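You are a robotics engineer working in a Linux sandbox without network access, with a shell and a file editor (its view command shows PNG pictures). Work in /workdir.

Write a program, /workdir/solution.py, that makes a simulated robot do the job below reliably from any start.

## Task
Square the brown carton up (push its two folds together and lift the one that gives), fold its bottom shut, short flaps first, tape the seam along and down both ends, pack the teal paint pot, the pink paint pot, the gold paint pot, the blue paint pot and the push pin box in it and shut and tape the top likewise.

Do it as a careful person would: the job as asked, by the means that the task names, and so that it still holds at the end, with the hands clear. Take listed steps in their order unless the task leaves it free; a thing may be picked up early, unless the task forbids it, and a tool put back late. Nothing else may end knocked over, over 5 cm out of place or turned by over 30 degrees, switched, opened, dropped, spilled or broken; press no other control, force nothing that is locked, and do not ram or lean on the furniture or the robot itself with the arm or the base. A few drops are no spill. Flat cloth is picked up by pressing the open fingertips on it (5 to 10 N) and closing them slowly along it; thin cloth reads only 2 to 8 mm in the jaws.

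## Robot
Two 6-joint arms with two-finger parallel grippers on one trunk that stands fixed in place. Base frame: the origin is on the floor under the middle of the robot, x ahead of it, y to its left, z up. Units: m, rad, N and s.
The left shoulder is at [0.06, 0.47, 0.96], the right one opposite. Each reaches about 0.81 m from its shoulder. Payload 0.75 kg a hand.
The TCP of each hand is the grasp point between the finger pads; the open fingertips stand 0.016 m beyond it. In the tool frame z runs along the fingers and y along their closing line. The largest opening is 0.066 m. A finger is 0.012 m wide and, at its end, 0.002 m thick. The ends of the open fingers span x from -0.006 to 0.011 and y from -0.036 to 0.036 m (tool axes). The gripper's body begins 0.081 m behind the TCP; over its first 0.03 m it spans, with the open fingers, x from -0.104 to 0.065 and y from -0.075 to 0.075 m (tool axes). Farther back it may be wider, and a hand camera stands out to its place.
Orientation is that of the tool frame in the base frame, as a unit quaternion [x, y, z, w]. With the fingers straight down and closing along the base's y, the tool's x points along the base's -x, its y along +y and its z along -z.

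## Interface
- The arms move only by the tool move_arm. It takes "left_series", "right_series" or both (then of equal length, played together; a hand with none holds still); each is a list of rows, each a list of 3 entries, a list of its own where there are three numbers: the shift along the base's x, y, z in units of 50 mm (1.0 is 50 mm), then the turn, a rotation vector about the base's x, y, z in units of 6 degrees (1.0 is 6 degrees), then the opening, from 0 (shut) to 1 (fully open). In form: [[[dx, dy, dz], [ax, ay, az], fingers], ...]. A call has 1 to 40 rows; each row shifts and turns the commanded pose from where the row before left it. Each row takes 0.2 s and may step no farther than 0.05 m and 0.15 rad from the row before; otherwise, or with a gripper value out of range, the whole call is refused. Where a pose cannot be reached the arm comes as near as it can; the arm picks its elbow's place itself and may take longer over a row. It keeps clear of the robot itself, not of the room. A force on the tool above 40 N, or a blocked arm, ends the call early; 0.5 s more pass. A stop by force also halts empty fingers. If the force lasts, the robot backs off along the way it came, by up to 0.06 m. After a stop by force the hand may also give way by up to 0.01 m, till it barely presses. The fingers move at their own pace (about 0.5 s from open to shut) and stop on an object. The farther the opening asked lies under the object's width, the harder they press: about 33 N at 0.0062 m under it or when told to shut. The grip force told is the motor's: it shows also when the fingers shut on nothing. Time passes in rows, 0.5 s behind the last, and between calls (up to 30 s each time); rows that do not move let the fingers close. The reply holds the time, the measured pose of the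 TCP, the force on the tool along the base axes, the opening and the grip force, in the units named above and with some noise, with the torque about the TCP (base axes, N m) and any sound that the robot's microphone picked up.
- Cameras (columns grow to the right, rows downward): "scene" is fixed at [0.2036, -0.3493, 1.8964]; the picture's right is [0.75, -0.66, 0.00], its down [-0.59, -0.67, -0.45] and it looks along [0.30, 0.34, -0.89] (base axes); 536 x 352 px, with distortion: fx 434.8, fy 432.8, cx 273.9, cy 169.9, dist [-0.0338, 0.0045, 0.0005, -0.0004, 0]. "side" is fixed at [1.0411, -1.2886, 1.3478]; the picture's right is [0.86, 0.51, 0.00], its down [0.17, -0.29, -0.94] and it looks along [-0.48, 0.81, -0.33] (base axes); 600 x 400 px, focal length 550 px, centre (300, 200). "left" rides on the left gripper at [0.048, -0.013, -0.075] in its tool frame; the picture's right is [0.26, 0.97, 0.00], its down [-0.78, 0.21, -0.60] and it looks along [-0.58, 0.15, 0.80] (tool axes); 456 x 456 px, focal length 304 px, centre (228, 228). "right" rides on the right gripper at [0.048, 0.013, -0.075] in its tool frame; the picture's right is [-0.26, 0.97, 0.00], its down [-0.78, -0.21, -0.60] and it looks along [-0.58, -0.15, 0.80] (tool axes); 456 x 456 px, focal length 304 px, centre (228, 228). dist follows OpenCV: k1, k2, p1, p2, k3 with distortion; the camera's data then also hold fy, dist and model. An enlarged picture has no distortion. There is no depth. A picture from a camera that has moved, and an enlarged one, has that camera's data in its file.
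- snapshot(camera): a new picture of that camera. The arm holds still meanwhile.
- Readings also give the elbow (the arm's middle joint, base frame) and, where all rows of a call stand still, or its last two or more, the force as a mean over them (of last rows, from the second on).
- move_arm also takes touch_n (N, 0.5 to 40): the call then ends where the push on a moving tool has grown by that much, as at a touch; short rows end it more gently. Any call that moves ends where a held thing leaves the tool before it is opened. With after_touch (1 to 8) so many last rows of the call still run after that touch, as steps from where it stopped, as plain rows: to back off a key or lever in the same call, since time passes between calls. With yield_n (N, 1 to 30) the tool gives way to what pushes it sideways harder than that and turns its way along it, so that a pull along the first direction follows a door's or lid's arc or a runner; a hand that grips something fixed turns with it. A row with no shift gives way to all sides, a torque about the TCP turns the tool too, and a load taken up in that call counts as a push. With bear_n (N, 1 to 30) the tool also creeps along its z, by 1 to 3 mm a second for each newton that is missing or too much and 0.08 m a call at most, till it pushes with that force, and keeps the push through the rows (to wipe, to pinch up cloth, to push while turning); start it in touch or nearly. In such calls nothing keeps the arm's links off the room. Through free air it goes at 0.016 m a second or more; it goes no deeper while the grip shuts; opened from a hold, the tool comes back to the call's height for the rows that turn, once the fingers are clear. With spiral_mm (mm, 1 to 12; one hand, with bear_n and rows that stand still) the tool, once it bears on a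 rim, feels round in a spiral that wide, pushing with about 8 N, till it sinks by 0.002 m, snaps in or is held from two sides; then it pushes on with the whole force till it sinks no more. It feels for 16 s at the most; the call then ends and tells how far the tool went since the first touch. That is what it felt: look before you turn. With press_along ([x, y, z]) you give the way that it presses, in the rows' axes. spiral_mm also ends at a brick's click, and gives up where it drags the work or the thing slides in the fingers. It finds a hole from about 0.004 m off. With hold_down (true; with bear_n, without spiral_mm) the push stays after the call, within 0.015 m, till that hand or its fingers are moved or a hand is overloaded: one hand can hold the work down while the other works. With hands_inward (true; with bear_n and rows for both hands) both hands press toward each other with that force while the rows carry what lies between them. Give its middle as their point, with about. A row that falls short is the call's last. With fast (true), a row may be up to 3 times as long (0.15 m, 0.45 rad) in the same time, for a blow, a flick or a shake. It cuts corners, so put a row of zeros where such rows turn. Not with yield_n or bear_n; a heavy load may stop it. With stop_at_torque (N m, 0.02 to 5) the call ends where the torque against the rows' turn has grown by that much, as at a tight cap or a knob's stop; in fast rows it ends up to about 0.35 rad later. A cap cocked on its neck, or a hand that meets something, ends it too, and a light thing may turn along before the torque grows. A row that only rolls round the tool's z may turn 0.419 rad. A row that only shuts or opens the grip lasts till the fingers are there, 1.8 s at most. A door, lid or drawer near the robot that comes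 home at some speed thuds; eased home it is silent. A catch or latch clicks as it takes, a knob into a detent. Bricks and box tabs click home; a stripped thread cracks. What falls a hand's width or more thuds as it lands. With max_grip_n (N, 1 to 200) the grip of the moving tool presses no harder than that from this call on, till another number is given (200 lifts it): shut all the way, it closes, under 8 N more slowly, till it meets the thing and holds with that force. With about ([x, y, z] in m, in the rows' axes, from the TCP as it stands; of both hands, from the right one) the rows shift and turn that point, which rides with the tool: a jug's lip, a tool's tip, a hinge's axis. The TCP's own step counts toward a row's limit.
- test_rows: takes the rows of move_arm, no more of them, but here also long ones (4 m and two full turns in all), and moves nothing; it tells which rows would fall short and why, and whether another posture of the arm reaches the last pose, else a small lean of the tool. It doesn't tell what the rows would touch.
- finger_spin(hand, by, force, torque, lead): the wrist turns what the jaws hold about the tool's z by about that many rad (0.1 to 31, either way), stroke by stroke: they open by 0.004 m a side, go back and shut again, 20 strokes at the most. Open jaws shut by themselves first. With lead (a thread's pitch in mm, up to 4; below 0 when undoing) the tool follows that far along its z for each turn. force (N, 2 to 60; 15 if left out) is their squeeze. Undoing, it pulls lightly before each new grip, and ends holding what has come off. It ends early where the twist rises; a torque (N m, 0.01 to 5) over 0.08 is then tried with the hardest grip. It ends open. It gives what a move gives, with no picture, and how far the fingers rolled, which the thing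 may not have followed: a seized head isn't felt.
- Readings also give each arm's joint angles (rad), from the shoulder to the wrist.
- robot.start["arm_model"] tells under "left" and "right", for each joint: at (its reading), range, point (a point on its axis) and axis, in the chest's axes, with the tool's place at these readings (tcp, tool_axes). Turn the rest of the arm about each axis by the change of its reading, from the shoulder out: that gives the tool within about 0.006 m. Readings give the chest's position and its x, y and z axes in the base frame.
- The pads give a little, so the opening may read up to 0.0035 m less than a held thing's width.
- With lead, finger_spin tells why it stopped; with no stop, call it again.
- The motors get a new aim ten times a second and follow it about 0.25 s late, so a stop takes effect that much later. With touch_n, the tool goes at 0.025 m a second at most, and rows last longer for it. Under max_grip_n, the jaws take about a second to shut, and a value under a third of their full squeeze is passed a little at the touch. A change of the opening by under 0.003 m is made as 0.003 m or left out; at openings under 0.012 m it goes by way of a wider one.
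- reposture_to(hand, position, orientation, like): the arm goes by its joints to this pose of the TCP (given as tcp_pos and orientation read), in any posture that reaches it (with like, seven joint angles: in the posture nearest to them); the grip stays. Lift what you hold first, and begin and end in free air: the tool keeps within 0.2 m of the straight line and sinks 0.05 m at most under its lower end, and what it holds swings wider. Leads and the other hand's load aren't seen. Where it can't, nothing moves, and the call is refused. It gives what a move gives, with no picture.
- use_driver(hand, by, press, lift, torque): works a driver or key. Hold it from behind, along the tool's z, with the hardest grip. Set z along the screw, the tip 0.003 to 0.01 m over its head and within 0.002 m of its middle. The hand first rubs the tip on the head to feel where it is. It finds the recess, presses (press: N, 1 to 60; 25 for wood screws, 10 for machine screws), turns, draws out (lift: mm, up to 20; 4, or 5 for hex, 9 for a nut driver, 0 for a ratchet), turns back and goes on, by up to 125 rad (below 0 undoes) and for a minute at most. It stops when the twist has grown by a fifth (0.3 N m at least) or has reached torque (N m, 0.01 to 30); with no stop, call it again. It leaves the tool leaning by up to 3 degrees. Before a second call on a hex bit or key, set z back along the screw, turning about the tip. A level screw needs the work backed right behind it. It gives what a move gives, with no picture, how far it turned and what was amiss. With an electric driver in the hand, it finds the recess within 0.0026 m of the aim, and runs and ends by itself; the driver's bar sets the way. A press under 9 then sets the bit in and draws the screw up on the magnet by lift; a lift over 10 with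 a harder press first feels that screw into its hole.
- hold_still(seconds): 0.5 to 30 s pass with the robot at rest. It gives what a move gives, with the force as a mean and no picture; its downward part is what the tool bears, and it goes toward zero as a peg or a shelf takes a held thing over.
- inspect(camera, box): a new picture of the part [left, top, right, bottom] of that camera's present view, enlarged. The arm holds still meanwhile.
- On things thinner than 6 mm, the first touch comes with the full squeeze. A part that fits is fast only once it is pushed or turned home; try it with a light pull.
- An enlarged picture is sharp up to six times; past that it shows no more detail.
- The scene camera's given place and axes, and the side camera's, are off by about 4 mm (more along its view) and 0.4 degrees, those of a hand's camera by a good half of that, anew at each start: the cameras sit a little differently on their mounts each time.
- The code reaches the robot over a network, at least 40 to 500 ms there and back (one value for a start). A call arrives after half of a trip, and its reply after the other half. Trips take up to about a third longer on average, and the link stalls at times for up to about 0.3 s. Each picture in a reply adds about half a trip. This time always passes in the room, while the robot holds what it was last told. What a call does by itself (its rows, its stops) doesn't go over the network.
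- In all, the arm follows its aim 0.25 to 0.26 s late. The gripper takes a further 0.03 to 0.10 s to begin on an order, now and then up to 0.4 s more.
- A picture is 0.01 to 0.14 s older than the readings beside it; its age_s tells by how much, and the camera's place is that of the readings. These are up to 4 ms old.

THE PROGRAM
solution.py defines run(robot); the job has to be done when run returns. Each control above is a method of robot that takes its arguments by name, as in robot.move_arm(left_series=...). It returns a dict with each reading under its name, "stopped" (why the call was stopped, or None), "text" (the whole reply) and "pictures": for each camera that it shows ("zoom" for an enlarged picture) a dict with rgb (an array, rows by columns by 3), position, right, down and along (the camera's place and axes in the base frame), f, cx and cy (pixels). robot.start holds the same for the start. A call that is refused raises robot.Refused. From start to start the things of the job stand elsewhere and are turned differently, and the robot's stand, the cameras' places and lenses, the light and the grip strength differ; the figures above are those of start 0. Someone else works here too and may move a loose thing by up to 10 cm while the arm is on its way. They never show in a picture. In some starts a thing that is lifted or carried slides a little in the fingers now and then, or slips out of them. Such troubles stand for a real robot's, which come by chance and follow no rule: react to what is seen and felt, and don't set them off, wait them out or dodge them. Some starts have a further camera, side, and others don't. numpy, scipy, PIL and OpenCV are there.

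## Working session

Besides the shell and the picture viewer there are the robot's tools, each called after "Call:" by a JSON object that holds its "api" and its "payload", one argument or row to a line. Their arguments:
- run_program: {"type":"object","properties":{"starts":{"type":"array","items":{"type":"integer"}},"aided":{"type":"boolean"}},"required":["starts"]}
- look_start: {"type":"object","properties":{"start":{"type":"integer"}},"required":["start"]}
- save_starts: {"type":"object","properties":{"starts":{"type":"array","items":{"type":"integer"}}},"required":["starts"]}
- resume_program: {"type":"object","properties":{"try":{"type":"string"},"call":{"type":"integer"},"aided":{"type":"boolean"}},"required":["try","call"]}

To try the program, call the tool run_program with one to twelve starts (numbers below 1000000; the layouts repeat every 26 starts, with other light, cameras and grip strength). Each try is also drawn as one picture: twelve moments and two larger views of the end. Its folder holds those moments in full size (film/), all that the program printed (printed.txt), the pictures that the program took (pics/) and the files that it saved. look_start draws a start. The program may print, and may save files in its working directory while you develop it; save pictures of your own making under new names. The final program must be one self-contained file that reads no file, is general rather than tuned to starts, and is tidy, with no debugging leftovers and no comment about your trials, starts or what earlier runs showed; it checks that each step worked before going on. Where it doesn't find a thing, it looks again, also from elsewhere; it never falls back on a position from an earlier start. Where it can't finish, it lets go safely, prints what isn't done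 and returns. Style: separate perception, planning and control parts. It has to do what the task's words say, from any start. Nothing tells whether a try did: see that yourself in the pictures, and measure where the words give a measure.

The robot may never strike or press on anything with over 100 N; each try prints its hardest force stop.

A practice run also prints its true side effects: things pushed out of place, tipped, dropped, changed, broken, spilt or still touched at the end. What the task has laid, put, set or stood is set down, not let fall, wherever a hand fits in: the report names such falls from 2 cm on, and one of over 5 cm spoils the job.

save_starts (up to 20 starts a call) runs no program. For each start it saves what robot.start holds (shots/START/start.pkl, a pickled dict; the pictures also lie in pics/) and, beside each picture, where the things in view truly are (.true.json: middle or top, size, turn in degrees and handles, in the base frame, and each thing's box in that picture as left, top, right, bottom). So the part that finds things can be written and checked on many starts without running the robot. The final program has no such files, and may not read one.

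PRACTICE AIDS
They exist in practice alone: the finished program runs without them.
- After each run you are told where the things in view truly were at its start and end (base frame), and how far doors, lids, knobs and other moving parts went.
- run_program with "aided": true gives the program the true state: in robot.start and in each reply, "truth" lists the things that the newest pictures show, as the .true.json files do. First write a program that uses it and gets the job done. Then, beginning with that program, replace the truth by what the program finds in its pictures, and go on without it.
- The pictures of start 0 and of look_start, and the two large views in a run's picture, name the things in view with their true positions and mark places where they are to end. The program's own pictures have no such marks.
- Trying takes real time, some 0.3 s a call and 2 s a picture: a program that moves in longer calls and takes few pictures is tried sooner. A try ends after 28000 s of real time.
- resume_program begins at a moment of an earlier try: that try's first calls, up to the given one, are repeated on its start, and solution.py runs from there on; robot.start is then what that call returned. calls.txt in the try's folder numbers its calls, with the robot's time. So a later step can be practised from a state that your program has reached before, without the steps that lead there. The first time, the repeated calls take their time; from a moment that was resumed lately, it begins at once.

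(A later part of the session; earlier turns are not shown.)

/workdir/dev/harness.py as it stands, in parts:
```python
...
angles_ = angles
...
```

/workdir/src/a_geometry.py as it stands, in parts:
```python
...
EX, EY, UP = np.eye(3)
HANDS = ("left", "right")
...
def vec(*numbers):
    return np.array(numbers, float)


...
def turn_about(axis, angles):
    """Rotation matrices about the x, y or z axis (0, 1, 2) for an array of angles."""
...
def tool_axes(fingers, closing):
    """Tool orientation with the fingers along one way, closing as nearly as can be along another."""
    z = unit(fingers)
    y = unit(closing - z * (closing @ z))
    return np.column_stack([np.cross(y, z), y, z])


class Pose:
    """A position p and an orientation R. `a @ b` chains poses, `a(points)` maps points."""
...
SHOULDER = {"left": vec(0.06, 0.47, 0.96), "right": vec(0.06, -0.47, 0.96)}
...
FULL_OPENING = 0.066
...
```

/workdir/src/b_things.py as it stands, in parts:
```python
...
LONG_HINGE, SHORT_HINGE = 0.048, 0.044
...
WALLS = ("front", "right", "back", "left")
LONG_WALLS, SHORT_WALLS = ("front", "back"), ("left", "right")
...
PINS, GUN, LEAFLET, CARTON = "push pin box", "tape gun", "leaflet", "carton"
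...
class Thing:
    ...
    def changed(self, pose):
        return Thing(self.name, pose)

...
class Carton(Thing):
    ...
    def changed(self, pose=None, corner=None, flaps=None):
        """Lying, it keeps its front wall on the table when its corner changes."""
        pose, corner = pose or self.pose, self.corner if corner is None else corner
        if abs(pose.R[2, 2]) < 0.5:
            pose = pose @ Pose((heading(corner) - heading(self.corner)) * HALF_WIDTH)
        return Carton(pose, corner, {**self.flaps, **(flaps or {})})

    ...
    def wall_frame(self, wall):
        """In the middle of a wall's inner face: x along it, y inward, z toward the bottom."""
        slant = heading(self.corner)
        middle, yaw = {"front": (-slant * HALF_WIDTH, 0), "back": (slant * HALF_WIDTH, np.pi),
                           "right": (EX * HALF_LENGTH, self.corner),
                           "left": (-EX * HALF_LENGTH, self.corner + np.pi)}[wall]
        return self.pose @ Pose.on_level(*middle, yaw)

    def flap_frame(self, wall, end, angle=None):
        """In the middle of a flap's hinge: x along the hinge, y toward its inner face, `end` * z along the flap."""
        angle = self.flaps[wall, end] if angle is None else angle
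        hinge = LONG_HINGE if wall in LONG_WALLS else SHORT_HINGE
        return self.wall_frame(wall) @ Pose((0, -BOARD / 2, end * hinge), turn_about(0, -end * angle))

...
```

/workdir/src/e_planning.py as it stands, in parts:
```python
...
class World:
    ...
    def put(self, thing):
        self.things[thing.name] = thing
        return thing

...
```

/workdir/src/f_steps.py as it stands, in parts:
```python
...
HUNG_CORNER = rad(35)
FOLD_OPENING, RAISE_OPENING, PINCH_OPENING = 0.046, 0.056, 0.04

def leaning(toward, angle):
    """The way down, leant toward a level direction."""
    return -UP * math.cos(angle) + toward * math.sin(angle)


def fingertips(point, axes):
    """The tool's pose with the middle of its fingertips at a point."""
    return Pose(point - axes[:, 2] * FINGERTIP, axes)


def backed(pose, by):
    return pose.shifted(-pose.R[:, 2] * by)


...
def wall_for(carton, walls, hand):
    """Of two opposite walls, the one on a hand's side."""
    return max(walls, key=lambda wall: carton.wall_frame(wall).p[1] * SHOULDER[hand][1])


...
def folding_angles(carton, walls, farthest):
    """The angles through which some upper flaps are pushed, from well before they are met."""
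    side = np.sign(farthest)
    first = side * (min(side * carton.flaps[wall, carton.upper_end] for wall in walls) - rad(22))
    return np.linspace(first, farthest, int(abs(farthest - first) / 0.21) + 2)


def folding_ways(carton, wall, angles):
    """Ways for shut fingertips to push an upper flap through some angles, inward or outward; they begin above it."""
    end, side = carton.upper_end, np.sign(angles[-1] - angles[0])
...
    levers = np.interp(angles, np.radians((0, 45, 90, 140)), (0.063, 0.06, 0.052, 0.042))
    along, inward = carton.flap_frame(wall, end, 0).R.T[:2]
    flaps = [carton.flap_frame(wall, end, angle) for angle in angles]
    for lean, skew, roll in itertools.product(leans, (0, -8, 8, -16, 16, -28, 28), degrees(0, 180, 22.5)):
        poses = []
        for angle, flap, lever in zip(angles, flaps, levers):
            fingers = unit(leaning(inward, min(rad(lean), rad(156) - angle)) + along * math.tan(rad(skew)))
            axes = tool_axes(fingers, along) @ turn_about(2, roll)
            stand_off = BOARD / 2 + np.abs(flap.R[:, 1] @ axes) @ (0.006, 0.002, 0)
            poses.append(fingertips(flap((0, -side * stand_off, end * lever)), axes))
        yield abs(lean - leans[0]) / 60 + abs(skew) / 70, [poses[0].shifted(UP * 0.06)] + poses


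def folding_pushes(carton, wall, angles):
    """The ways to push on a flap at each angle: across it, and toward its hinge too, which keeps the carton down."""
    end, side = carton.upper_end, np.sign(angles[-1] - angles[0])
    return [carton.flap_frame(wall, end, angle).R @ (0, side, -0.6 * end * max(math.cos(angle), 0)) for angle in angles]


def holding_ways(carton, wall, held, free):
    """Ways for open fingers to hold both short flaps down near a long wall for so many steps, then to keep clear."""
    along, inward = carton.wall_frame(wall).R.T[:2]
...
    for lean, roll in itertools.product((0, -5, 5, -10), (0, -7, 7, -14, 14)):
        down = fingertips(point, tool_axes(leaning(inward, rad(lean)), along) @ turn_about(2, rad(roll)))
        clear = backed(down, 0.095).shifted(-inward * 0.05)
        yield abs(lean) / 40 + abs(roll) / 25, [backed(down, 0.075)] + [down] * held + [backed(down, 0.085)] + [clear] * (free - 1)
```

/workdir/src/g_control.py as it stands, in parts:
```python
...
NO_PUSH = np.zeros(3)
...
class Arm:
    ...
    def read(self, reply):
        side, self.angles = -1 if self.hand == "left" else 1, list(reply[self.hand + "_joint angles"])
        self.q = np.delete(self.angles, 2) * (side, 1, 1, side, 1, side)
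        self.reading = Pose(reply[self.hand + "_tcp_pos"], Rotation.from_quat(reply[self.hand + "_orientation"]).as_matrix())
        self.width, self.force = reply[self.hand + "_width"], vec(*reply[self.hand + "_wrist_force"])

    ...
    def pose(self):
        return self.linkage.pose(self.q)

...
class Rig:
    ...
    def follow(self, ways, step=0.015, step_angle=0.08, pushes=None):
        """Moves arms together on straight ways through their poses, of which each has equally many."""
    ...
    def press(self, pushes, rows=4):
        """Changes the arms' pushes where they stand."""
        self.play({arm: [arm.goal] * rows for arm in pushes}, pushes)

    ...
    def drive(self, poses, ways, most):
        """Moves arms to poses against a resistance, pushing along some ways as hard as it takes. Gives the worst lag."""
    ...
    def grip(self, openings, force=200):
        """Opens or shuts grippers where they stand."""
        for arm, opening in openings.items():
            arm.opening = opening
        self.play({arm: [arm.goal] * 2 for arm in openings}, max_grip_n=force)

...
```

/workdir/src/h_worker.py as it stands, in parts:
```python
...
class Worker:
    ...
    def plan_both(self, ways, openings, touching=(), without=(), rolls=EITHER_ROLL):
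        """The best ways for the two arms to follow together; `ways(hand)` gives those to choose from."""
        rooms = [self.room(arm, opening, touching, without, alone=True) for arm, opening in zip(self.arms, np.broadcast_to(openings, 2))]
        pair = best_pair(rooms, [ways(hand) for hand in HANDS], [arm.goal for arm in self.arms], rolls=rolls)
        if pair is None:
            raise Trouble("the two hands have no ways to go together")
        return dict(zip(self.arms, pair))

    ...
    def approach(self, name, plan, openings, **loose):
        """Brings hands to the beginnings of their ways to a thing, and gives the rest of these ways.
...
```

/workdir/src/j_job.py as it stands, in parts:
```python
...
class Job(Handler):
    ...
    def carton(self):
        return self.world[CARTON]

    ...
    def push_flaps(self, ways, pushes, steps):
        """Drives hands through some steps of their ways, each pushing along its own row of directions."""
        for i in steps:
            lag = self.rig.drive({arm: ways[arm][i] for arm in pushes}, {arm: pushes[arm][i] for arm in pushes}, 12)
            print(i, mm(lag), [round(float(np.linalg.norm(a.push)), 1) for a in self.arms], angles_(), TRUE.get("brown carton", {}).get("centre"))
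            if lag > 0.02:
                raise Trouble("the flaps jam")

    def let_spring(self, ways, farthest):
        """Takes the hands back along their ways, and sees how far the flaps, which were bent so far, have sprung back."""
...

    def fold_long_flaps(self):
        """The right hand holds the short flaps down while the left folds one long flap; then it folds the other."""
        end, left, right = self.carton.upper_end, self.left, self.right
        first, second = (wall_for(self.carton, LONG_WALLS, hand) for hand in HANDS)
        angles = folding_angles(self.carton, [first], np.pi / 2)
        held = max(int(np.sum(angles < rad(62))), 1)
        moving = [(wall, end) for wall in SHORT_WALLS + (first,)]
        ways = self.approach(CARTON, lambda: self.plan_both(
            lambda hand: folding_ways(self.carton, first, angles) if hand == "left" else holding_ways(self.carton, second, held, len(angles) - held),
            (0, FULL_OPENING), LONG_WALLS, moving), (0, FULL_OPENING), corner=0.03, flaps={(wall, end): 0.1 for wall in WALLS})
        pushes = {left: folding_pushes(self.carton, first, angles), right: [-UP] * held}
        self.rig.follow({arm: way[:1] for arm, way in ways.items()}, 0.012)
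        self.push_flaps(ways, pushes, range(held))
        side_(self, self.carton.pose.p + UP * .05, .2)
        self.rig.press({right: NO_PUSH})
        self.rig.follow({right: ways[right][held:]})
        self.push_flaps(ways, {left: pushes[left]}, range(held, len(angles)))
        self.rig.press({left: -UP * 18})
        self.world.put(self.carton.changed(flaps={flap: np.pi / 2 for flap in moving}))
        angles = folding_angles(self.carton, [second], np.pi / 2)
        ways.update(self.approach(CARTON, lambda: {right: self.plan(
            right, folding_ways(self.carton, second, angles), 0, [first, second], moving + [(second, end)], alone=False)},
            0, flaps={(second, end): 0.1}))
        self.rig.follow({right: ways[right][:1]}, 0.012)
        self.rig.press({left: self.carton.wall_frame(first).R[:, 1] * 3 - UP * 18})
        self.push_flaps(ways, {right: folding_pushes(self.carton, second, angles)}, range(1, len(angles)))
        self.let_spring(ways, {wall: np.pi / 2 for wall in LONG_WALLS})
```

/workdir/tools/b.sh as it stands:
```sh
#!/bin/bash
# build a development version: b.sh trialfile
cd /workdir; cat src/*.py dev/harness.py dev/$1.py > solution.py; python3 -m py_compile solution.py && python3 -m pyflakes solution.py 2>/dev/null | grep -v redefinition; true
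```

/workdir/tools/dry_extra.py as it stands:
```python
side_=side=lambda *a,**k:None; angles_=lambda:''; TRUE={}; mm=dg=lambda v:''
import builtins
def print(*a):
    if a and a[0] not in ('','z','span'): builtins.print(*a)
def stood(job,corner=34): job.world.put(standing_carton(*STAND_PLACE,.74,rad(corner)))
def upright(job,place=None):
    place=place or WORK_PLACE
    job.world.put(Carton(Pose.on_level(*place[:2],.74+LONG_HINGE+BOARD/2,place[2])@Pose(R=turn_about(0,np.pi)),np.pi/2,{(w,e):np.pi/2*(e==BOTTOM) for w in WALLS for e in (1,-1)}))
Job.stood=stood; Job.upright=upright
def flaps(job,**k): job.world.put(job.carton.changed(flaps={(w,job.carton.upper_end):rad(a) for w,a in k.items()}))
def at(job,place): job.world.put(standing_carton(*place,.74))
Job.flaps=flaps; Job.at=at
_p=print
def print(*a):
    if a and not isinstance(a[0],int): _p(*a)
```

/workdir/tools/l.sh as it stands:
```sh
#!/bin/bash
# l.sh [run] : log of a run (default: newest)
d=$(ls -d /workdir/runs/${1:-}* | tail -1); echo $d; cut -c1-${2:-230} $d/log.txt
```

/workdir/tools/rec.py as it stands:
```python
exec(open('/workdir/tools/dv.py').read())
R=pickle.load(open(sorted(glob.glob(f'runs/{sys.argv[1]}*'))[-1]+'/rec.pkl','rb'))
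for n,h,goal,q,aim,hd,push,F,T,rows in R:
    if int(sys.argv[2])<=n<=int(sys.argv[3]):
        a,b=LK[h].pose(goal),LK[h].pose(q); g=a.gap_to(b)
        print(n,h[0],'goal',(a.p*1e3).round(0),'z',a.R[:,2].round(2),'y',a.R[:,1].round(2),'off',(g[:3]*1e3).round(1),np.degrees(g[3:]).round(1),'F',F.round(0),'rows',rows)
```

Call:
{"api": "resume_program", "payload": {
  "try": "089_start4",
  "call": 191,
  "aided": true
}}

```text
start 4: the program ran to its end; ended at 555 s after 40 calls; force stops 0; side effects: none; picture: runs/091_start4/film.png
truly, at the start (base frame, m): brown carton middle [0.463, 0.092, 0.742], turned -93.0 degrees; teal paint pot middle [0.59, 0.215, 0.76], turned -79.0 degrees; brown carton inside top [0.421, 0.095, 0.818], turned -93.0 degrees; pink paint pot middle [0.61, 0.322, 0.76], turned -102.0 degrees; gold paint pot middle [0.499, -0.312, 0.76], turned -84.0 degrees; blue paint pot middle [0.743, -0.344, 0.76], turned -105.0 degrees; push pin box middle [0.463, 0.29, 0.757], turned -90.0 degrees; brown carton left bottom flap middle [0.382, 0.127, 0.748], turned to 0.0 degrees (shut 90.0, open 0.0); brown carton back bottom flap middle [0.369, -0.053, 0.751], turned to 0.0 degrees (shut 90.0, open 0.0); brown carton front bottom flap middle [0.377, 0.097, 0.742], turned to 0.0 degrees (shut 90.0, open 0.0); brown carton left wall middle [0.464, 0.123, 0.748], turned to 2.0 degrees (shut 90.0, open 0.0); brown carton back wall middle [0.455, -0.057, 0.751], turned to 178.0 degrees (shut 90.0, open 0.0); brown carton left top flap middle [0.547, 0.118, 0.748], turned to 0.0 degrees (shut 90.0, open 0.0); brown carton front top flap middle [0.549, 0.088, 0.742], turned to 0.0 degrees (shut 90.0, open 0.0); brown carton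 back top flap middle [0.542, -0.062, 0.751], turned to 0.0 degrees (shut 90.0, open 0.0)
truly, at the end (base frame, m): brown carton middle [0.318, -0.16, 0.864], turned -41.0 degrees; teal paint pot middle [0.331, 0.354, 0.76], turned -79.0 degrees; brown carton inside top [0.369, -0.102, 0.906], turned -41.0 degrees; pink paint pot middle [0.61, 0.322, 0.76], turned -102.0 degrees; gold paint pot middle [0.499, -0.312, 0.76], turned -84.0 degrees; blue paint pot middle [0.743, -0.344, 0.76], turned -105.0 degrees; push pin box middle [0.454, 0.403, 0.757], turned -55.0 degrees; red tape gun middle [0.505, -0.478, 0.769], turned 4.0 degrees
truly, parts that move: brown carton left bottom flap turns from 90 (shut) to 0 (open) degrees: 0 at the start, -1 to 136.4 on the way, 79.1 at the end; brown carton back bottom flap turns from 90 (shut) to 0 (open) degrees: 0 at the start, -7.4 to 0 on the way, -7.2 at the end; brown carton front bottom flap turns from 90 (shut) to 0 (open) degrees: 0 at the start, -3.5 to 0.3 on the way, -0.4 at the end; brown carton left wall turns from 90 (shut) to 0 (open) degrees: 2 at the start, 2 to 90.4 on the way, 87.3 at the end; brown carton back wall turns from 90 (shut) to 0 (open) degrees: 178 at the start, 89.6 to 178 on the way, 92.7 at the end; brown carton left top flap turns from 90 (shut) to 0 (open) degrees: 0 at the start, -1.2 to 0 on the way, -1.2 at the end; brown carton front top flap turns from 90 (shut) to 0 (open) degrees: 0 at the start, 0 to 1.8 on the way, 1.5 at the end; brown carton back top flap turns from 90 (shut) to 0 (open) degrees: 0 at the start, -0.5 to 1.2 on the way, 0.2 at the end
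```

```bash
cd /workdir; tools/l.sh "" 220
```

```text
/workdir/runs/091_start4
#197    measure share 0.74 of 312 EST corner 87.3 bB=-6 fT=1 lB=74 rB=79 front 365.6 -110.9 863.8 yaw -35.1 | TRUE bB=-6 lB=78 lW=87 rB=79 rW=87 front ([0.366, -0.115, 0.864], -35.0, 90)
#204 0 0.7 [0.0, 1.8] TRUE bB=-6 lB=99 lW=87 rB=100 rW=87 [0.366, -0.115, 0.864]
#205 1 3.8 [0.0, 1.8] TRUE bB=-6 fT=1 lB=99 lW=87 rB=101 rW=87 [0.366, -0.115, 0.864]
#206 2 0.7 [0.0, 1.8] TRUE bB=-6 fT=1 lB=100 lW=87 rB=101 rW=87 [0.366, -0.115, 0.864]
#207 3 2.4 [0.0, 1.8] TRUE bB=-3 fT=1 lB=101 lW=87 rB=102 rW=87 [0.364, -0.117, 0.864]
#208 4 3.3 [0.0, 1.8] TRUE bB=-2 fT=1 lB=103 lW=87 rB=104 rW=87 [0.361, -0.122, 0.864]
#209 5 1.9 [0.0, 1.8] TRUE bB=-2 fT=1 lB=105 lW=87 rB=107 rW=87 [0.358, -0.126, 0.863]
#210 6 3.3 [0.0, 1.8] TRUE bB=-3 fT=1 lB=104 lW=88 rB=110 rW=88 [0.354, -0.131, 0.862]
#211 7 3.1 [0.0, 1.8] TRUE bB=-4 fT=1 lB=104 lW=89 rB=112 rW=89 [0.352, -0.134, 0.862]
#215 8 0.3 [0.0, 0.0] TRUE bB=-7 lB=79 lT=-1 lW=87 rB=79 rW=87 [0.335, -0.142, 0.862]
#216 9 0.4 [0.0, 0.0] TRUE bB=-7 lB=79 lT=-1 lW=87 rB=79 rW=87 [0.318, -0.16, 0.864]
#217 10 0.0 [0.0, 0.0] TRUE bB=-7 lB=79 lT=-1 lW=87 rB=79 rW=87 [0.318, -0.16, 0.864]
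#221    measure share 0.16 of 272 EST corner 87.3 bB=90 fT=1 lB=90 rB=90 front 365.5 -109.7 863.8 yaw -38.2 | TRUE bB=-7 lB=79 lT=-1 lW=87 rB=79 rW=87 front ([0.318, -0.16, 0.864], -41.0, 90)
#221    measure share 0.10 of 252 EST corner 87.3 bB=90 fT=1 lB=90 rB=90 front 396.6 -29.0 863.8 yaw -63.0 | TRUE bB=-7 lB=79 lT=-1 lW=87 rB=79 rW=87 front ([0.318, -0.16, 0.864], -41.0, 90)
#224    measure share 0.72 of 133 EST corner 87.3 bB=90 fT=1 lB=90 rB=90 front 318.0 -155.0 863.8 yaw -41.5 | TRUE  front ([0.318, -0.16, 0.864], -41.0, 90)
#228    measure share 0.69 of 264 EST corner 87.3 bB=90 fT=1 lB=90 rB=90 front 317.9 -155.2 863.8 yaw -41.4 | TRUE bB=-7 fT=2 lB=79 lT=-1 lW=87 rB=79 rW=87 front ([0.318, -0.16, 0.864], -41.0, 90)
#228    measure share 0.69 of 264 EST corner 87.3 bB=90 fT=1 lB=90 rB=90 front 318.0 -155.2 863.8 yaw -41.4 | TRUE bB=-7 fT=2 lB=79 lT=-1 lW=87 rB=79 rW=87 front ([0.318, -0.16, 0.864], -41.0, 90)
#231    measure share 0.66 of 134 EST corner 87.3 bB=90 fT=1 lB=90 rB=90 front 318.1 -154.8 863.8 yaw -41.7 | TRUE  front ([0.318, -0.16, 0.864], -41.0, 90)
#231 Traceback (most recent call last):
  File "solution.py", line 1787, in run
    try: trial(job)
         ~~~~~^^^^^
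  File "solution.py", line 1795, in trial
    job.fold_long_flaps(); checkpoint(job,'long')
    ~~~~~~~~~~~~~~~~~~~^^
  File "solution.py", line 1700, in fold_long_flaps
    ways.update(self.approach(CARTON, lambda: {right: self.plan(
                ~~~~~~~~~~~~~^^^^^^^^^^^^^^^^^^^^^^^^^^^^^^^^^^^
        right, folding_ways(self.carton, second, angles), 0, [first, second], moving + [(second, end)], alone=False)},
        ^^^^^^^^^^^^^^^^^^^^^^^^^^^^^^^^^^^^^^^^^^^^^^^^^^^^^^^^^^^^^^^^^^^^^^^^^^^^^^^^^^^^^^^^^^^^^^^^^^^^^^^^^^^^^^
        0, flaps={(second, end): 0.1}))
        ^^^^^^^^^^^^^^^^^^^^^^^^^^^^^^
  File "solution.py", line 1446, in approach
    self.look_again(name, *ways, **loose)
    ~~~~~~~~~~~~~~~^^^^^^^^^^^^^^^^^^^^^^
  File "solution.py", line 1433, in look_again
    raise Trouble("the carton is not as it should be")
<run_path>.Trouble: the carton is not as it should be

#231 end, cpu 4.2 TRUE 
```

```bash
cd /workdir; ls runs/091_start4/pics | head -30; python3 tools/rec.py 091 200 217 | cut -c1-200
```

```text
234_zoom.json
234_zoom.png
239_left.json
239_left.png
240_right.json
240_right.png
241_zoom.json
241_zoom.png
257_zoom.json
257_zoom.png
265_right.json
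265_right.png
266_zoom.json
266_zoom.png
270_zoom.json
270_zoom.png
273_right.json
273_right.png
274_zoom.json
274_zoom.png
278_zoom.json
278_zoom.png
200 r goal [398. -76. 987.] z [ 0.06 -0.02 -1.  ] y [ 0.9  -0.44  0.06] off [1.4 0.6 2.5] [ 0.5 -0.5 -0.2] F [ 7.  8. -0.] rows 1
201 r goal [398. -76. 987.] z [ 0.06 -0.02 -1.  ] y [ 0.9  -0.44  0.06] off [-1.  -1.4  2.4] [-0.   0.2  0. ] F [-7. -9. -4.] rows 1
202 l goal [484.  45. 973.] z [-0.36 -0.81 -0.47] y [-0.56 -0.21  0.8 ] off [-1.2  0.1  0. ] [-0.   0.1 -0.1] F [-0. -0.  2.] rows 7
202 r goal [398. -76. 912.] z [ 0.06 -0.02 -1.  ] y [ 0.9  -0.42  0.06] off [ 0.5 -1.8  4.7] [0. 0. 0.] F [1. 1. 4.] rows 7
203 l goal [484.  45. 973.] z [-0.36 -0.81 -0.47] y [-0.56 -0.21  0.8 ] off [-1.2 -0.1  0.4] [-0.1  0.1 -0.1] F [0. 0. 2.] rows 1
203 r goal [398. -76. 912.] z [ 0.06 -0.02 -1.  ] y [ 0.9  -0.42  0.06] off [ 0.5 -1.9  4.1] [0.  0.  0.1] F [-1.  0.  5.] rows 1
204 l goal [484.  45. 973.] z [-0.36 -0.81 -0.47] y [-0.56 -0.21  0.8 ] off [-1.2 -0.1  0.4] [-0.1  0.1 -0.1] F [-0. -0.  2.] rows 3
204 r goal [398. -76. 912.] z [ 0.06 -0.02 -1.  ] y [ 0.9  -0.42  0.06] off [-0.1 -2.   0.6] [-0.1  0.3  0. ] F [2. 3. 4.] rows 3
205 l goal [477.  35. 979.] z [-0.36 -0.81 -0.47] y [-0.56 -0.21  0.8 ] off [-2.7 -0.7 -6.7] [ 0.4  0.9 -0.3] F [ 5. -2. -2.] rows 3
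205 r goal [398. -76. 912.] z [ 0.06 -0.02 -1.  ] y [ 0.9  -0.42  0.06] off [-0.4 -2.4  0. ] [-0.2  0.3  0. ] F [2. 2. 4.] rows 3
206 l goal [470.  24. 982.] z [-0.36 -0.81 -0.47] y [-0.56 -0.21  0.8 ] off [ 0.8  1.2 -4.2] [0.2 0.4 0. ] F [14. -6. -1.] rows 3
206 r goal [398. -76. 912.] z [ 0.06 -0.02 -1.  ] y [ 0.9  -0.42  0.06] off [-0.2 -2.1  0. ] [-0.1  0.3  0. ] F [0. 1. 3.] rows 3
207 l goal [462.  13. 981.] z [-0.36 -0.81 -0.47] y [-0.56 -0.21  0.8 ] off [ 4.8  5.2 -4.8] [0.4 0.4 0.5] F [12. -6. -2.] rows 3
207 r goal [398. -76. 912.] z [ 0.06 -0.02 -1.  ] y [ 0.9  -0.42  0.06] off [-0.8 -2.9  0. ] [-0.3  0.5  0. ] F [-3. -1.  3.] rows 3
208 l goal [455.   3. 978.] z [-0.36 -0.81 -0.47] y [-0.56 -0.21  0.8 ] off [ 7.   5.8 -3.1] [0.3 0.1 0.7] F [10. -5. -1.] rows 3
208 r goal [398. -76. 912.] z [ 0.06 -0.02 -1.  ] y [ 0.9  -0.42  0.06] off [-1.2 -3.3 -1.6] [-0.5  0.6  0. ] F [-2. -2.  3.] rows 3
209 l goal [448.  -6. 972.] z [-0.36 -0.81 -0.47] y [-0.56 -0.21  0.8 ] off [ 7.4  6.2 -3.5] [0.1 0.3 1. ] F [ 2.  2. -0.] rows 3
209 r goal [398. -76. 912.] z [ 0.06 -0.02 -1.  ] y [ 0.9  -0.42  0.06] off [-1.1 -3.9 -1.6] [-0.7  0.6  0. ] F [-1. -2.  3.] rows 3
210 l goal [443. -13. 965.] z [-0.36 -0.81 -0.47] y [-0.56 -0.21  0.8 ] off [ 6.9  5.9 -0.2] [ 0.  -0.   0.6] F [0. 3. 3.] rows 2
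210 r goal [398. -76. 912.] z [ 0.06 -0.02 -1.  ] y [ 0.9  -0.42  0.06] off [-0.8 -4.2 -1.6] [-0.7  0.6 -0. ] F [-3. -2.  3.] rows 2
211 l goal [440. -18. 956.] z [-0.36 -0.81 -0.47] y [-0.56 -0.21  0.8 ] off [9.3 6.3 0.3] [-0.  -0.1  0.8] F [3. 3. 3.] rows 2
211 r goal [398. -76. 912.] z [ 0.06 -0.02 -1.  ] y [ 0.9  -0.42  0.06] off [-0.8 -4.2 -1.6] [-0.7  0.6 -0. ] F [-2. -2.  2.] rows 2
213 r goal [398. -76. 912.] z [ 0.06 -0.02 -1.  ] y [ 0.9  -0.42  0.06] off [-1.2 -5.1 -1.6] [-0.9  0.7 -0. ] F [-2. -2. -2.] rows 4
214 r goal [ 370. -118. 1007.] z [ 0.06 -0.02 -1.  ] y [ 0.9  -0.43  0.06] off [-1.9 -1.2 -1.3] [-0.4  0.4  0. ] F [7. 8. 2.] rows 11
215 l goal [437. -22. 945.] z [-0.36 -0.81 -0.47] y [-0.56 -0.21  0.8 ] off [ 0.  -0.1 -0.3] [-0.1  0.1 -0.2] F [1. 0. 3.] rows 2
216 l goal [436. -24. 935.] z [-0.36 -0.81 -0.47] y [-0.56 -0.21  0.8 ] off [-1.2 -1.6  0.6] [-0.2  0.  -0.4] F [ 1. -1.  3.] rows 2
217 l goal [436. -24. 924.] z [-0.36 -0.81 -0.47] y [-0.56 -0.21  0.8 ] off [-2.2 -1.6 -0. ] [-0.3  0.  -0.5] F [ 1. -1.  2.] rows 2
```

View /workdir/runs/091_start4/pics/257_zoom.png

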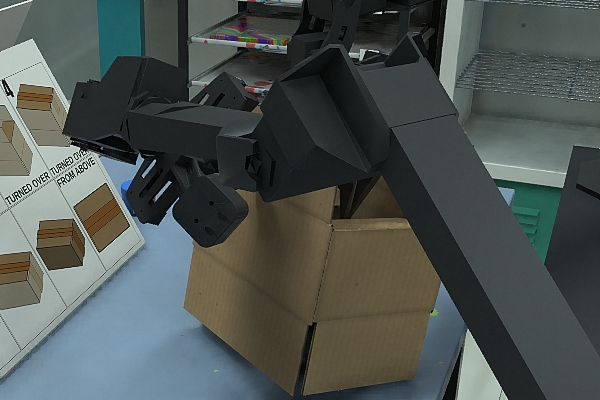

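```bash
cd /workdir; cat dev/e22.py; echo ------; cat dev/e23.py; for r in runs/0[34]*; do if cmp -s <(tail -n 12 $r/solution.py) <(tail -n 12 dev/e23.py) || cmp -s <(tail -n 12 $r/solution.py) <(tail -n 12 dev/e22.py); then echo $r; cat $r/log.txt $r/printed.txt 2>/dev/null | cut -c1-170 | head -70; fi; done
```

```text
def run(robot):
    b=Bot(robot,('038',121,20))
    Z=A([0,0,1.]); ex=A([1,0,0.]); ey=A([0,1,0.])
    c=A([.3785,.002,.914]); L=Rz(rad(1.5))[:,0]; W=np.cross(Z,L)
    R0=tool(L*np.sin(rad(60))-Z*np.cos(rad(60)),y=W); hg=c-W*.077
    def B(a,back=0,F=np.eye(3)):
        Q=rv(-L*rad(a)); return hg+Q@(-L*.088+Z*.05-R0[:,2]*back),Q@R0@F
    ps=[B(a) for a in (0,20,40,60,75)]; report('right',ps); F=bestflip('right',ps); print(F.diagonal(),(R0@F)[:,0])
    b.goq('right',*B(0,.07,F),.5,branch=1)
    e=b.p['right']-b.cmd['right'][0]
    b.go('right',B(0,0,F),v=.012); b.go('right',(None,None,0)); b.angles()
    for a in (20,40,60):
        b.go('right',B(a-10,0,F),B(a,0,F),v=.01); b.angles()
    b.zoom('side',c,.22); b.zoom('scene',c,.2)
    p,R=b.cmd['left']
    b.go('left',(p+Z*.012,R,.3)); b.go('left',(p+Z*.06,R,0),(p+Z*.11+ey*.04,tool(-Z-ey*.4,x=-ey),0)); b.angles()
    b.truth('carton','wall')
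------
def run(robot):
    b=Bot(robot,('039',132,20))
    c=A([.3785,.002,.914]); L=Rz(rad(1.5))[:,0]; W=np.cross(Z,L)
    def B(s,a,back=0,dz=-.008):
        R0=tool(L*np.sin(rad(60))-Z*np.cos(rad(60)),y=W); hg=c+s*W*.077
        Q=rv(s*L*rad(a)); return hg+Q@(-L*.088+Z*.05-R0[:,2]*back)+Z*dz,Q@R0
    b.go('left',(b.cmd['left'][0]+A([-.03,.14,.04]),))
    b.go('right',B(-1,70),B(-1,82),v=.01); b.angles()
    b.r.hold_still(seconds=3)
    b.go('right',B(-1,65),B(-1,48),v=.01); b.angles(); b.go('right',(None,None,.55)); b.go('right',B(-1,48,.06)); b.angles()
    b.go('right',(b.cmd['right'][0]+A([-.02,-.05,.05]),),(b.cmd['right'][0]+A([.0,-.25,.05]),))
    c,L,W=box(b)
    report('left',[B(1,a) for a in (0,40,80)])
    b.goq('left',*B(1,0,.07),.55,branch=1)
    b.go('left',B(1,0),v=.012); b.go('left',(None,None,0)); b.angles()
    for a in (20,40,60,82):
        b.go('left',B(1,a-10),B(1,a),v=.01); b.angles()
    b.r.hold_still(seconds=3)
    b.go('left',B(1,65),B(1,48),v=.01); b.angles(); b.go('left',(None,None,.55)); b.go('left',B(1,48,.06)); b.angles()
    b.zoom('side',c,.22)
    c,L,W=box(b)
    RL=tool(-Z+L*np.tan(rad(25)),y=W); p=c-L*.055
    b.go('left',(b.cmd['left'][0]+A([0,0,.05]),))
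    b.goq('left',tip(p+Z*.08,RL),RL,1,branch=1)
    for h in (.03,.01,-.01,-.025):
        b.go('left',(tip(p+Z*h,RL),),v=.01); b.angles()
    b.zoom('side',c,.22); b.zoom('scene',c,.2)
    b.truth('carton','wall')
    b.goq('right',A([.38,-.44,.95]),tool(-Z,y=ey),1,branch=1)
    b.snap('scene'); b.truth('gun')
    pickgun(b); inhand(b); b.angles()
runs/039_start20
   flip 0 branch 1 (array([ 1.42,  0.29,  1.17, -1.27,  1.15,  0.8 ]), array([ 1.47,  0.91,  1.87, -1.12,  1.83,  2.03]))
   flip 0 branch -1 None
   flip 1 branch 1 (array([ 1.42,  0.29,  1.17, -1.27,  1.15, -2.34]), array([ 1.47,  0.91,  1.87, -1.12,  1.83, -1.11]))
   flip 1 branch -1 None
[1. 1. 1.] [-0.4998 -0.0131 -0.866 ]
   q [ 0.71  0.05  1.65 -0.17  1.26 -2.39] -> [ 1.57  0.21  1.85 -1.11  1.31  2.  ]
#122 r p 255 -96 1006 e 1 -1 10 | -1 -1 -1 F 0 1 2 w 33.3
#123 r p 234 -81 1008 e 2 -3 9 | -1 -1 -1 F 0 -1 2 w 33.3
#124 r p 290 -78 975 e -3 -1 11 | -1 -1 -1 F -0 2 3 w 33.3
#125 r p 293 -80 974 e 0 -3 10 | -1 -1 -2 F -1 -0 2 w 2.5
   ANG bB=-1.3 bT=-0.1 bW=92.6 fB=1.6 fT=1.2 lB=104.6 lW=87.4 rB=100.6 rW=87.4 [0.38, 0.008, 0.907] 1.0
#126 r p 294 -65 969 e 2 -5 8 | -0 -1 -1 F -0 -8 1 w 2.5
   ANG bB=-1.3 bT=-0.8 bW=92.0 fB=17.9 lB=105.0 lT=-0.6 lW=88.0 rB=101.3 rW=88.0 [0.381, 0.008, 0.907] 3.0
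#127 r p 291 -47 960 e -1 -2 7 | -0 -1 -0 F -1 -7 2 w 2.7
   ANG bB=-1.3 bT=-1.4 bW=92.0 fB=36.6 lB=105.7 lT=-0.6 lW=88.0 rB=102.2 rW=88.0 [0.38, 0.006, 0.908] 3.0
#128 r p 290 -35 945 e -1 -1 6 | -0 -1 1 F -1 -7 2 w 2.7
   ANG bB=-1.3 bT=-1.4 bW=91.4 fB=55.8 lB=106.6 lT=-0.6 lW=88.6 rB=103.2 rW=88.6 [0.379, 0.004, 0.91] 4.0
#131 l p 374 34 902 e 2 -1 -7 | 3 2 -1 F -5 7 -2 w 19.9
#132 l p 379 68 998 e 7 -7 -9 | 3 2 -0 F 8 -9 1 w 0.0
   ANG bB=-1.3 bW=91.8 fB=56.2 fT=1.2 lB=88.6 lT=-0.6 lW=88.2 rB=86.3 rW=88.2 [0.378, 0.003, 0.91] 4.0
      carton {'centre': [0.384, -0.075, 0.872], 'size': [0.21, 0.096, 0.004], 'yaw': 4.0, 'tilt': 93}
      left wall {'centre': [0.274, -0.005, 0.867], 'axis': [-0.01, 0.04, 1.0], 'pivot': [0.274, 0.07, 0.864], 'now': 88.2}
      back wall {'centre': [0.379, 0.078, 0.865], 'axis': [-0.01, 0.04, 1.0], 'pivot': [0.484, 0.083, 0.866], 'now': 91.8}
      right wall {'centre': [0.488, 0.008, 0.87], 'axis': [-0.01, 0.04, 1.0], 'pivot': [0.488, -0.067, 0.873], 'now': 88.2}
runs/041_start20
#133 l p 351 209 1049 e 9 -6 2 | 2 2 -0 F 6 -4 2 w 0.0
#134 r p 291 -30 921 e -0 -2 8 | -1 -1 1 F -2 -10 3 w 2.5
   ANG bB=-1.3 bT=-1.2 bW=92.0 fB=78.9 lB=89.4 lT=-0.6 lW=88.0 rB=88.6 rW=88.0 [0.379, 0.001, 0.91] 3.0
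#136 r p 290 -40 946 e -1 0 6 | -3 -1 1 F -0 8 4 w 2.5
   ANG bB=-1.3 bT=2.4 bW=92.4 fB=52.0 lB=88.7 lT=-0.6 lW=87.6 rB=85.4 rW=87.6 [0.378, 0.005, 0.907] 4.0
#137 r p 289 -40 943 e -2 -0 3 | -2 -1 1 F 0 7 0 w 36.5
#138 r p 240 -22 965 e 1 -3 5 | -2 -1 0 F -0 -10 1 w 36.5
   ANG bB=-1.3 bT=1.7 bW=92.4 fB=43.0 lB=88.5 lT=-0.6 lW=87.6 rB=83.9 rW=87.6 [0.379, 0.004, 0.906] 4.0
#139 r p 237 -268 1019 e -2 2 9 | -1 -1 0 F -1 6 -0 w 36.5
   flip 0 branch 1 (array([-1.46,  0.35,  0.99,  1.08,  1.25, -2.07]), array([-1.44,  1.03,  1.8 ,  1.27,  1.95, -0.68]))
   flip 0 branch -1 None
   flip 1 branch 1 (array([-1.46,  0.35,  0.99,  1.08,  1.25,  1.08]), array([-1.44,  1.03,  1.8 ,  1.27,  1.95,  2.46]))
   flip 1 branch -1 None
   q [-0.57 -0.08  1.75 -0.33  1.27 -2.07] -> [-1.59  0.3   1.75  1.06  1.41 -2.03]
#140 l p 231 66 997 e 5 -5 6 | 1 -0 1 F 1 -1 2 w 35.9
#141 l p 288 70 962 e 3 -5 6 | 1 -0 1 F -0 -0 4 w 35.9
#142 l p 289 69 961 e 3 -5 5 | 1 -0 1 F -2 1 2 w 2.5
   ANG bB=2.2 bT=1.5 bW=92.4 fB=42.5 lB=88.5 lT=-0.6 lW=87.6 rB=83.7 rW=87.6 [0.38, 0.011, 0.906] 5.0
#143 l p 291 55 959 e 4 -3 6 | 1 -1 0 F -2 8 2 w 2.5
   ANG bB=20.0 bT=1.4 bW=91.1 fB=38.1 lB=86.9 lT=-0.6 lW=88.9 rB=84.4 rW=88.9 [0.384, 0.011, 0.907] 5.0
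#144 l p 293 40 950 e 5 -3 6 | 1 -1 0 F -1 11 4 w 2.7
   ANG bB=40.3 bT=1.4 bW=90.2 fB=37.7 lB=85.9 lT=-0.6 lW=89.8 rB=86.1 rW=89.8 [0.387, 0.01, 0.906] 5.0
#145 l p 295 30 936 e 6 -2 5 | 1 -1 -0 F -1 11 3 w 2.5
   ANG bB=61.1 bT=1.4 bW=90.8 fB=37.7 lB=87.4 lT=-0.6 lW=89.2 rB=88.2 rW=89.2 [0.387, 0.01, 0.906] 5.0
#146 l p 292 16 936 e 3 -9 23 | -3 -3 -2 F -2 8 14 w 3.2
   ANG bB=71.3 bT=1.4 bW=90.6 fB=37.7 lB=88.3 lT=-0.6 lW=89.4 rB=88.7 rW=89.4 [0.384, -0.002, 0.915] 3.0
#148 l p 294 32 942 e 6 -6 3 | 3 -2 -1 F 2 -11 3 w 2.5
   ANG bB=52.8 bT=3.4 bW=90.6 fB=37.7 lB=86.8 lT=-0.6 lW=89.4 rB=87.6 rW=89.4 [0.386, 0.006, 0.908] 3.0
#149 l p 293 33 940 e 5 -5 1 | 2 -1 -0 F 1 -7 2 w 35.9
#150 l p 245 9 961 e 7 -3 1 | 2 -1 -0 F -0 12 1 w 36.5
   ANG bB=39.1 bT=1.5 bW=90.6 fB=37.7 lB=86.4 lT=-0.6 lW=89.4 rB=86.5 rW=89.4 [0.387, 0.005, 0.906] 3.0
#152 l p 245 8 998 e 7 -4 -12 | 3 -1 -0 F 0 1 -4 w 36.5
   q [-1.55  0.76  1.01  1.12  1.92 -1.02] -> [-1.21  0.54  1.02  0.42  1.45 -1.28]
#153 l p 331 -2 994 e 6 -4 -15 | 5 0 -0 F 0 -0 -4 w 65.9
#154 l p 331 -3 958 e 5 -5 -0 | 2 -0 0 F 3 -6 3 w 65.9
   ANG bB=38.8 bT=1.2 bW=90.8 fB=43.7 lB=87.0 lT=-0.6 lW=89.2 rB=86.6 rT=-0.0 rW=89.2 None None
#155 l p 331 -3 944 e 6 -5 5 | 2 -0 0 F 1 -3 5 w 65.9
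   ANG bB=42.8 bT=-0.4 bW=90.6 fB=43.6 lB=86.9 lT=-0.6 lW=89.4 rB=86.8 rT=-0.0 rW=89.4 None None
#156 l p 332 -3 932 e 6 -5 14 | 1 -1 0 F 1 -3 12 w 65.9
   ANG bB=41.0 bT=-3.1 bW=90.5 fB=43.3 lB=87.6 lT=-0.6 lW=89.5 rB=86.5 rW=89.5 [0.395, -0.029, 0.906] 10.0
#157 l p 332 -7 930 e 7 -9 26 | 0 -2 -0 F 0 -5 20 w 65.9
   ANG bB=39.5 bT=-6.0 bW=90.3 fB=43.3 lB=90.2 lT=-0.6 lW=89.7 rB=86.2 rW=89.7 [0.396, -0.036, 0.906] 10.0
      carton {'centre': [0.409, -0.112, 0.864], 'size': [0.21, 0.096, 0.004], 'yaw': 10.0, 'tilt': 90}
      back wall {'centre': [0.384, 0.04, 0.864], 'axis': [0.0, 0.0, 1.0], 'pivot': [0.487, 0.056, 0.864], 'now': 90.3}
      left wall {'centre': [0.291, -0.054, 0.864], 'axis': [0.0, 0.0, 1.0], 'pivot': [0.28, 0.02, 0.864], 'now': 89.7}
      right wall {'centre': [0.502, -0.017, 0.864], 'axis': [0.0, 0.0, 1.0], 'pivot': [0.513, -0.092, 0.864], 'now': 89.7}
   q [ 1.56 -0.08  2.32 -1.08  1.62  1.41] -> [ 0.09 -0.05  2.01  0.    1.19  0.09]
#160 r p 373 -441 954 e -7 -1 4 | -2 0 0 F -3 0 -4 w 65.9
      red tape gun {'centre': [0.442, -0.421, 0.769], 'size': [0.307, 0.125, 0.058], 'yaw': 10.0, 'tilt': 0, 'handles': [[0.353, -0.454, 0.769]]}
#162 r p 403 -444 888 e -1 1 13 | -1 -1 -0 F 1 1 2 w 65.9
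#163 r p 403 -445 807 e -1 1 12 | -1 -1 0 F 1 0 2 w 65.9
#164 r p 402 -445 764 e -2 1 13 | -1 -1 0 F 2 0 3 w 65.9
#165 r p 401 -447 763 e -3 -0 12 | -1 -1 0 F 1 0 4 w 22.4
#166 r p 397 -448 951 e -7 -3 -4 | -1 2 -0 F 0 -0 -9 w 21.7
   inhand [-48.  -16.2  -4.1] [  0.  -26.2  -0.2] roller [ 570.  -454.6  866.6] axis [0.46  0.097 0.883] gx [ 0.87  0.14 -0.47]
   ANG bB=39.2 bT=-6.5 bW=90.4 fB=43.3 lB=90.0 lT=-0.6 lW=89.6 rB=86.2 rW=89.6 None None
```

```bash
cd /workdir; python3 - <<'EOF'
p='src/f_steps.py'; s=open(p).read()
s=s.replace("leans = (12, 0) if side < 0 else (26, 12, 40) if wall in SHORT_WALLS else (62, 54)","leans = (26, 12, 40) if side > 0 else (12, 0)")
a=s.index('def holding_ways')
s=s[:a]+'''def rolling_ways(carton, wall, angles):
    """Ways for the left hand to pinch an upper long flap by its near end, to roll it through some angles and to leave it."""
    end, upright = carton.upper_end, carton.wall_frame(wall)
    near = np.sign(upright.R[:, 0] @ (SHOULDER["left"] - upright.p))
    for lean in (60, 50, 70):
        fingers = -vec(near * math.sin(rad(lean)), 0, end * math.cos(rad(lean)))
        poses = [carton.flap_frame(wall, end, angle) @ Pose((near * 0.086, 0, end * 0.052), tool_axes(fingers, EY)) for angle in angles]
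        yield abs(lean - 60) / 40, [backed(poses[0], 0.06)] + poses + [backed(poses[-1], 0.06)]


def holding_ways(carton, wall, steps):
    """Ways for open fingers to hold both short flaps down near a long wall for so many steps, and to leave them."""
    along, inward = carton.wall_frame(wall).R.T[:2]
    point = carton.pose.p - inward * 0.027 + UP * (SHORT_HINGE - 0.010)
    for lean, roll in itertools.product((0, -5, 5, -10), (0, -7, 7)):
        down = fingertips(point, tool_axes(leaning(inward, rad(lean)), along) @ turn_about(2, rad(roll)))
        yield abs(lean) / 40 + abs(roll) / 25, [backed(down, 0.075)] + [down] * steps + [backed(down, 0.075)]
'''
s=s.replace("FOLD_OPENING, RAISE_OPENING, PINCH_OPENING = 0.046, 0.056, 0.04","ROLLED = rad(60)\nFOLD_OPENING, RAISE_OPENING, PINCH_OPENING, ROLL_OPENING = 0.046, 0.056, 0.04, 0.03")
open(p,'w').write(s)
p='src/j_job.py'; s=open(p).read()
a=s.index('    def fold_long_flaps')
s=s[:a]+'''    def press_shut(self, arm, wall):
        """Pushes an upper long flap shut with one hand, while the other holds the carton. Gives the way that it went."""
        flap = wall, self.carton.upper_end
        angles = folding_angles(self.carton, [wall], np.pi / 2)
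        way = self.approach(CARTON, lambda: {arm: self.plan(
            arm, folding_ways(self.carton, wall, angles), 0, WALLS, [(other, flap[1]) for other in WALLS], alone=False)}, 0, flaps={flap: 0.1})[arm]
        self.rig.follow({arm: way[:1]}, 0.012)
        return way, folding_pushes(self.carton, wall, angles), angles

    def fold_long_flaps(self):
        """The left hand rolls one long flap over while the right holds the short ones down; then both are pressed shut."""
        end, left, right = self.carton.upper_end, self.left, self.right
        second, first = (wall_for(self.carton, LONG_WALLS, hand) for hand in HANDS)
        moving = [(wall, end) for wall in SHORT_WALLS + (first,)]

        def plan():
            angles = np.linspace(self.carton.flaps[first, end], ROLLED, 7)
            return self.plan_both(lambda hand: rolling_ways(self.carton, first, angles) if hand == "left"
                                  else holding_ways(self.carton, second, len(angles)), (ROLL_OPENING, FULL_OPENING), without=moving)

        ways = self.approach(CARTON, plan, (ROLL_OPENING, FULL_OPENING), corner=0.03, flaps={(wall, end): 0.1 for wall in WALLS})
        self.rig.follow({left: ways[left][:1]}, 0.012)
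        self.rig.grip({left: 0})
        self.rig.drive({right: ways[right][0]}, {right: -UP}, 8)
        self.rig.follow({left: ways[left][1:-1]}, 0.006)
        print(angles_(), TRUE.get("brown carton", {}).get("centre"))
        side_(self, self.carton.pose.p + UP * .05, .2)
        self.rig.follow({right: ways[right][-1:]}, pushes={right: NO_PUSH})
        self.world.put(self.carton.changed(flaps={**dict.fromkeys(moving, rad(88)), (first, end): ROLLED}))

        way, pushes, angles = self.press_shut(right, first)
        taken = int(np.sum(angles < ROLLED + 0.05))
        self.push_flaps({right: way}, {right: pushes}, range(1, taken))
        self.rig.grip({left: ROLL_OPENING / 2})
        self.rig.follow({left: ways[left][-1:]})
        self.push_flaps({right: way}, {right: pushes}, range(taken, len(angles)))
        self.rig.press({right: -UP * 14})
        self.world.put(self.carton.changed(flaps=dict.fromkeys(moving, np.pi / 2)))
        ways[right] = way
        ways[left], pushes, angles = self.press_shut(left, second)
        self.push_flaps(ways, {left: pushes}, range(1, len(angles)))
        self.let_spring(ways, dict.fromkeys(LONG_WALLS, np.pi / 2))
'''
open(p,'w').write(s)
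EOF
OMP_NUM_THREADS=1 python3 tools/dry2.py 4,8 _make_room '_at(WORK_PLACE)' '_flaps(left=80,right=80)' fold_long_flaps _park _upright '_flaps(left=75,right=75)' fold_long_flaps; tools/b.sh t6
```

```text
 4 | fold_long_flaps TROUBLE the two hands have no ways to go together
 8 | fold_long_flaps TROUBLE the two hands have no ways to go together
```

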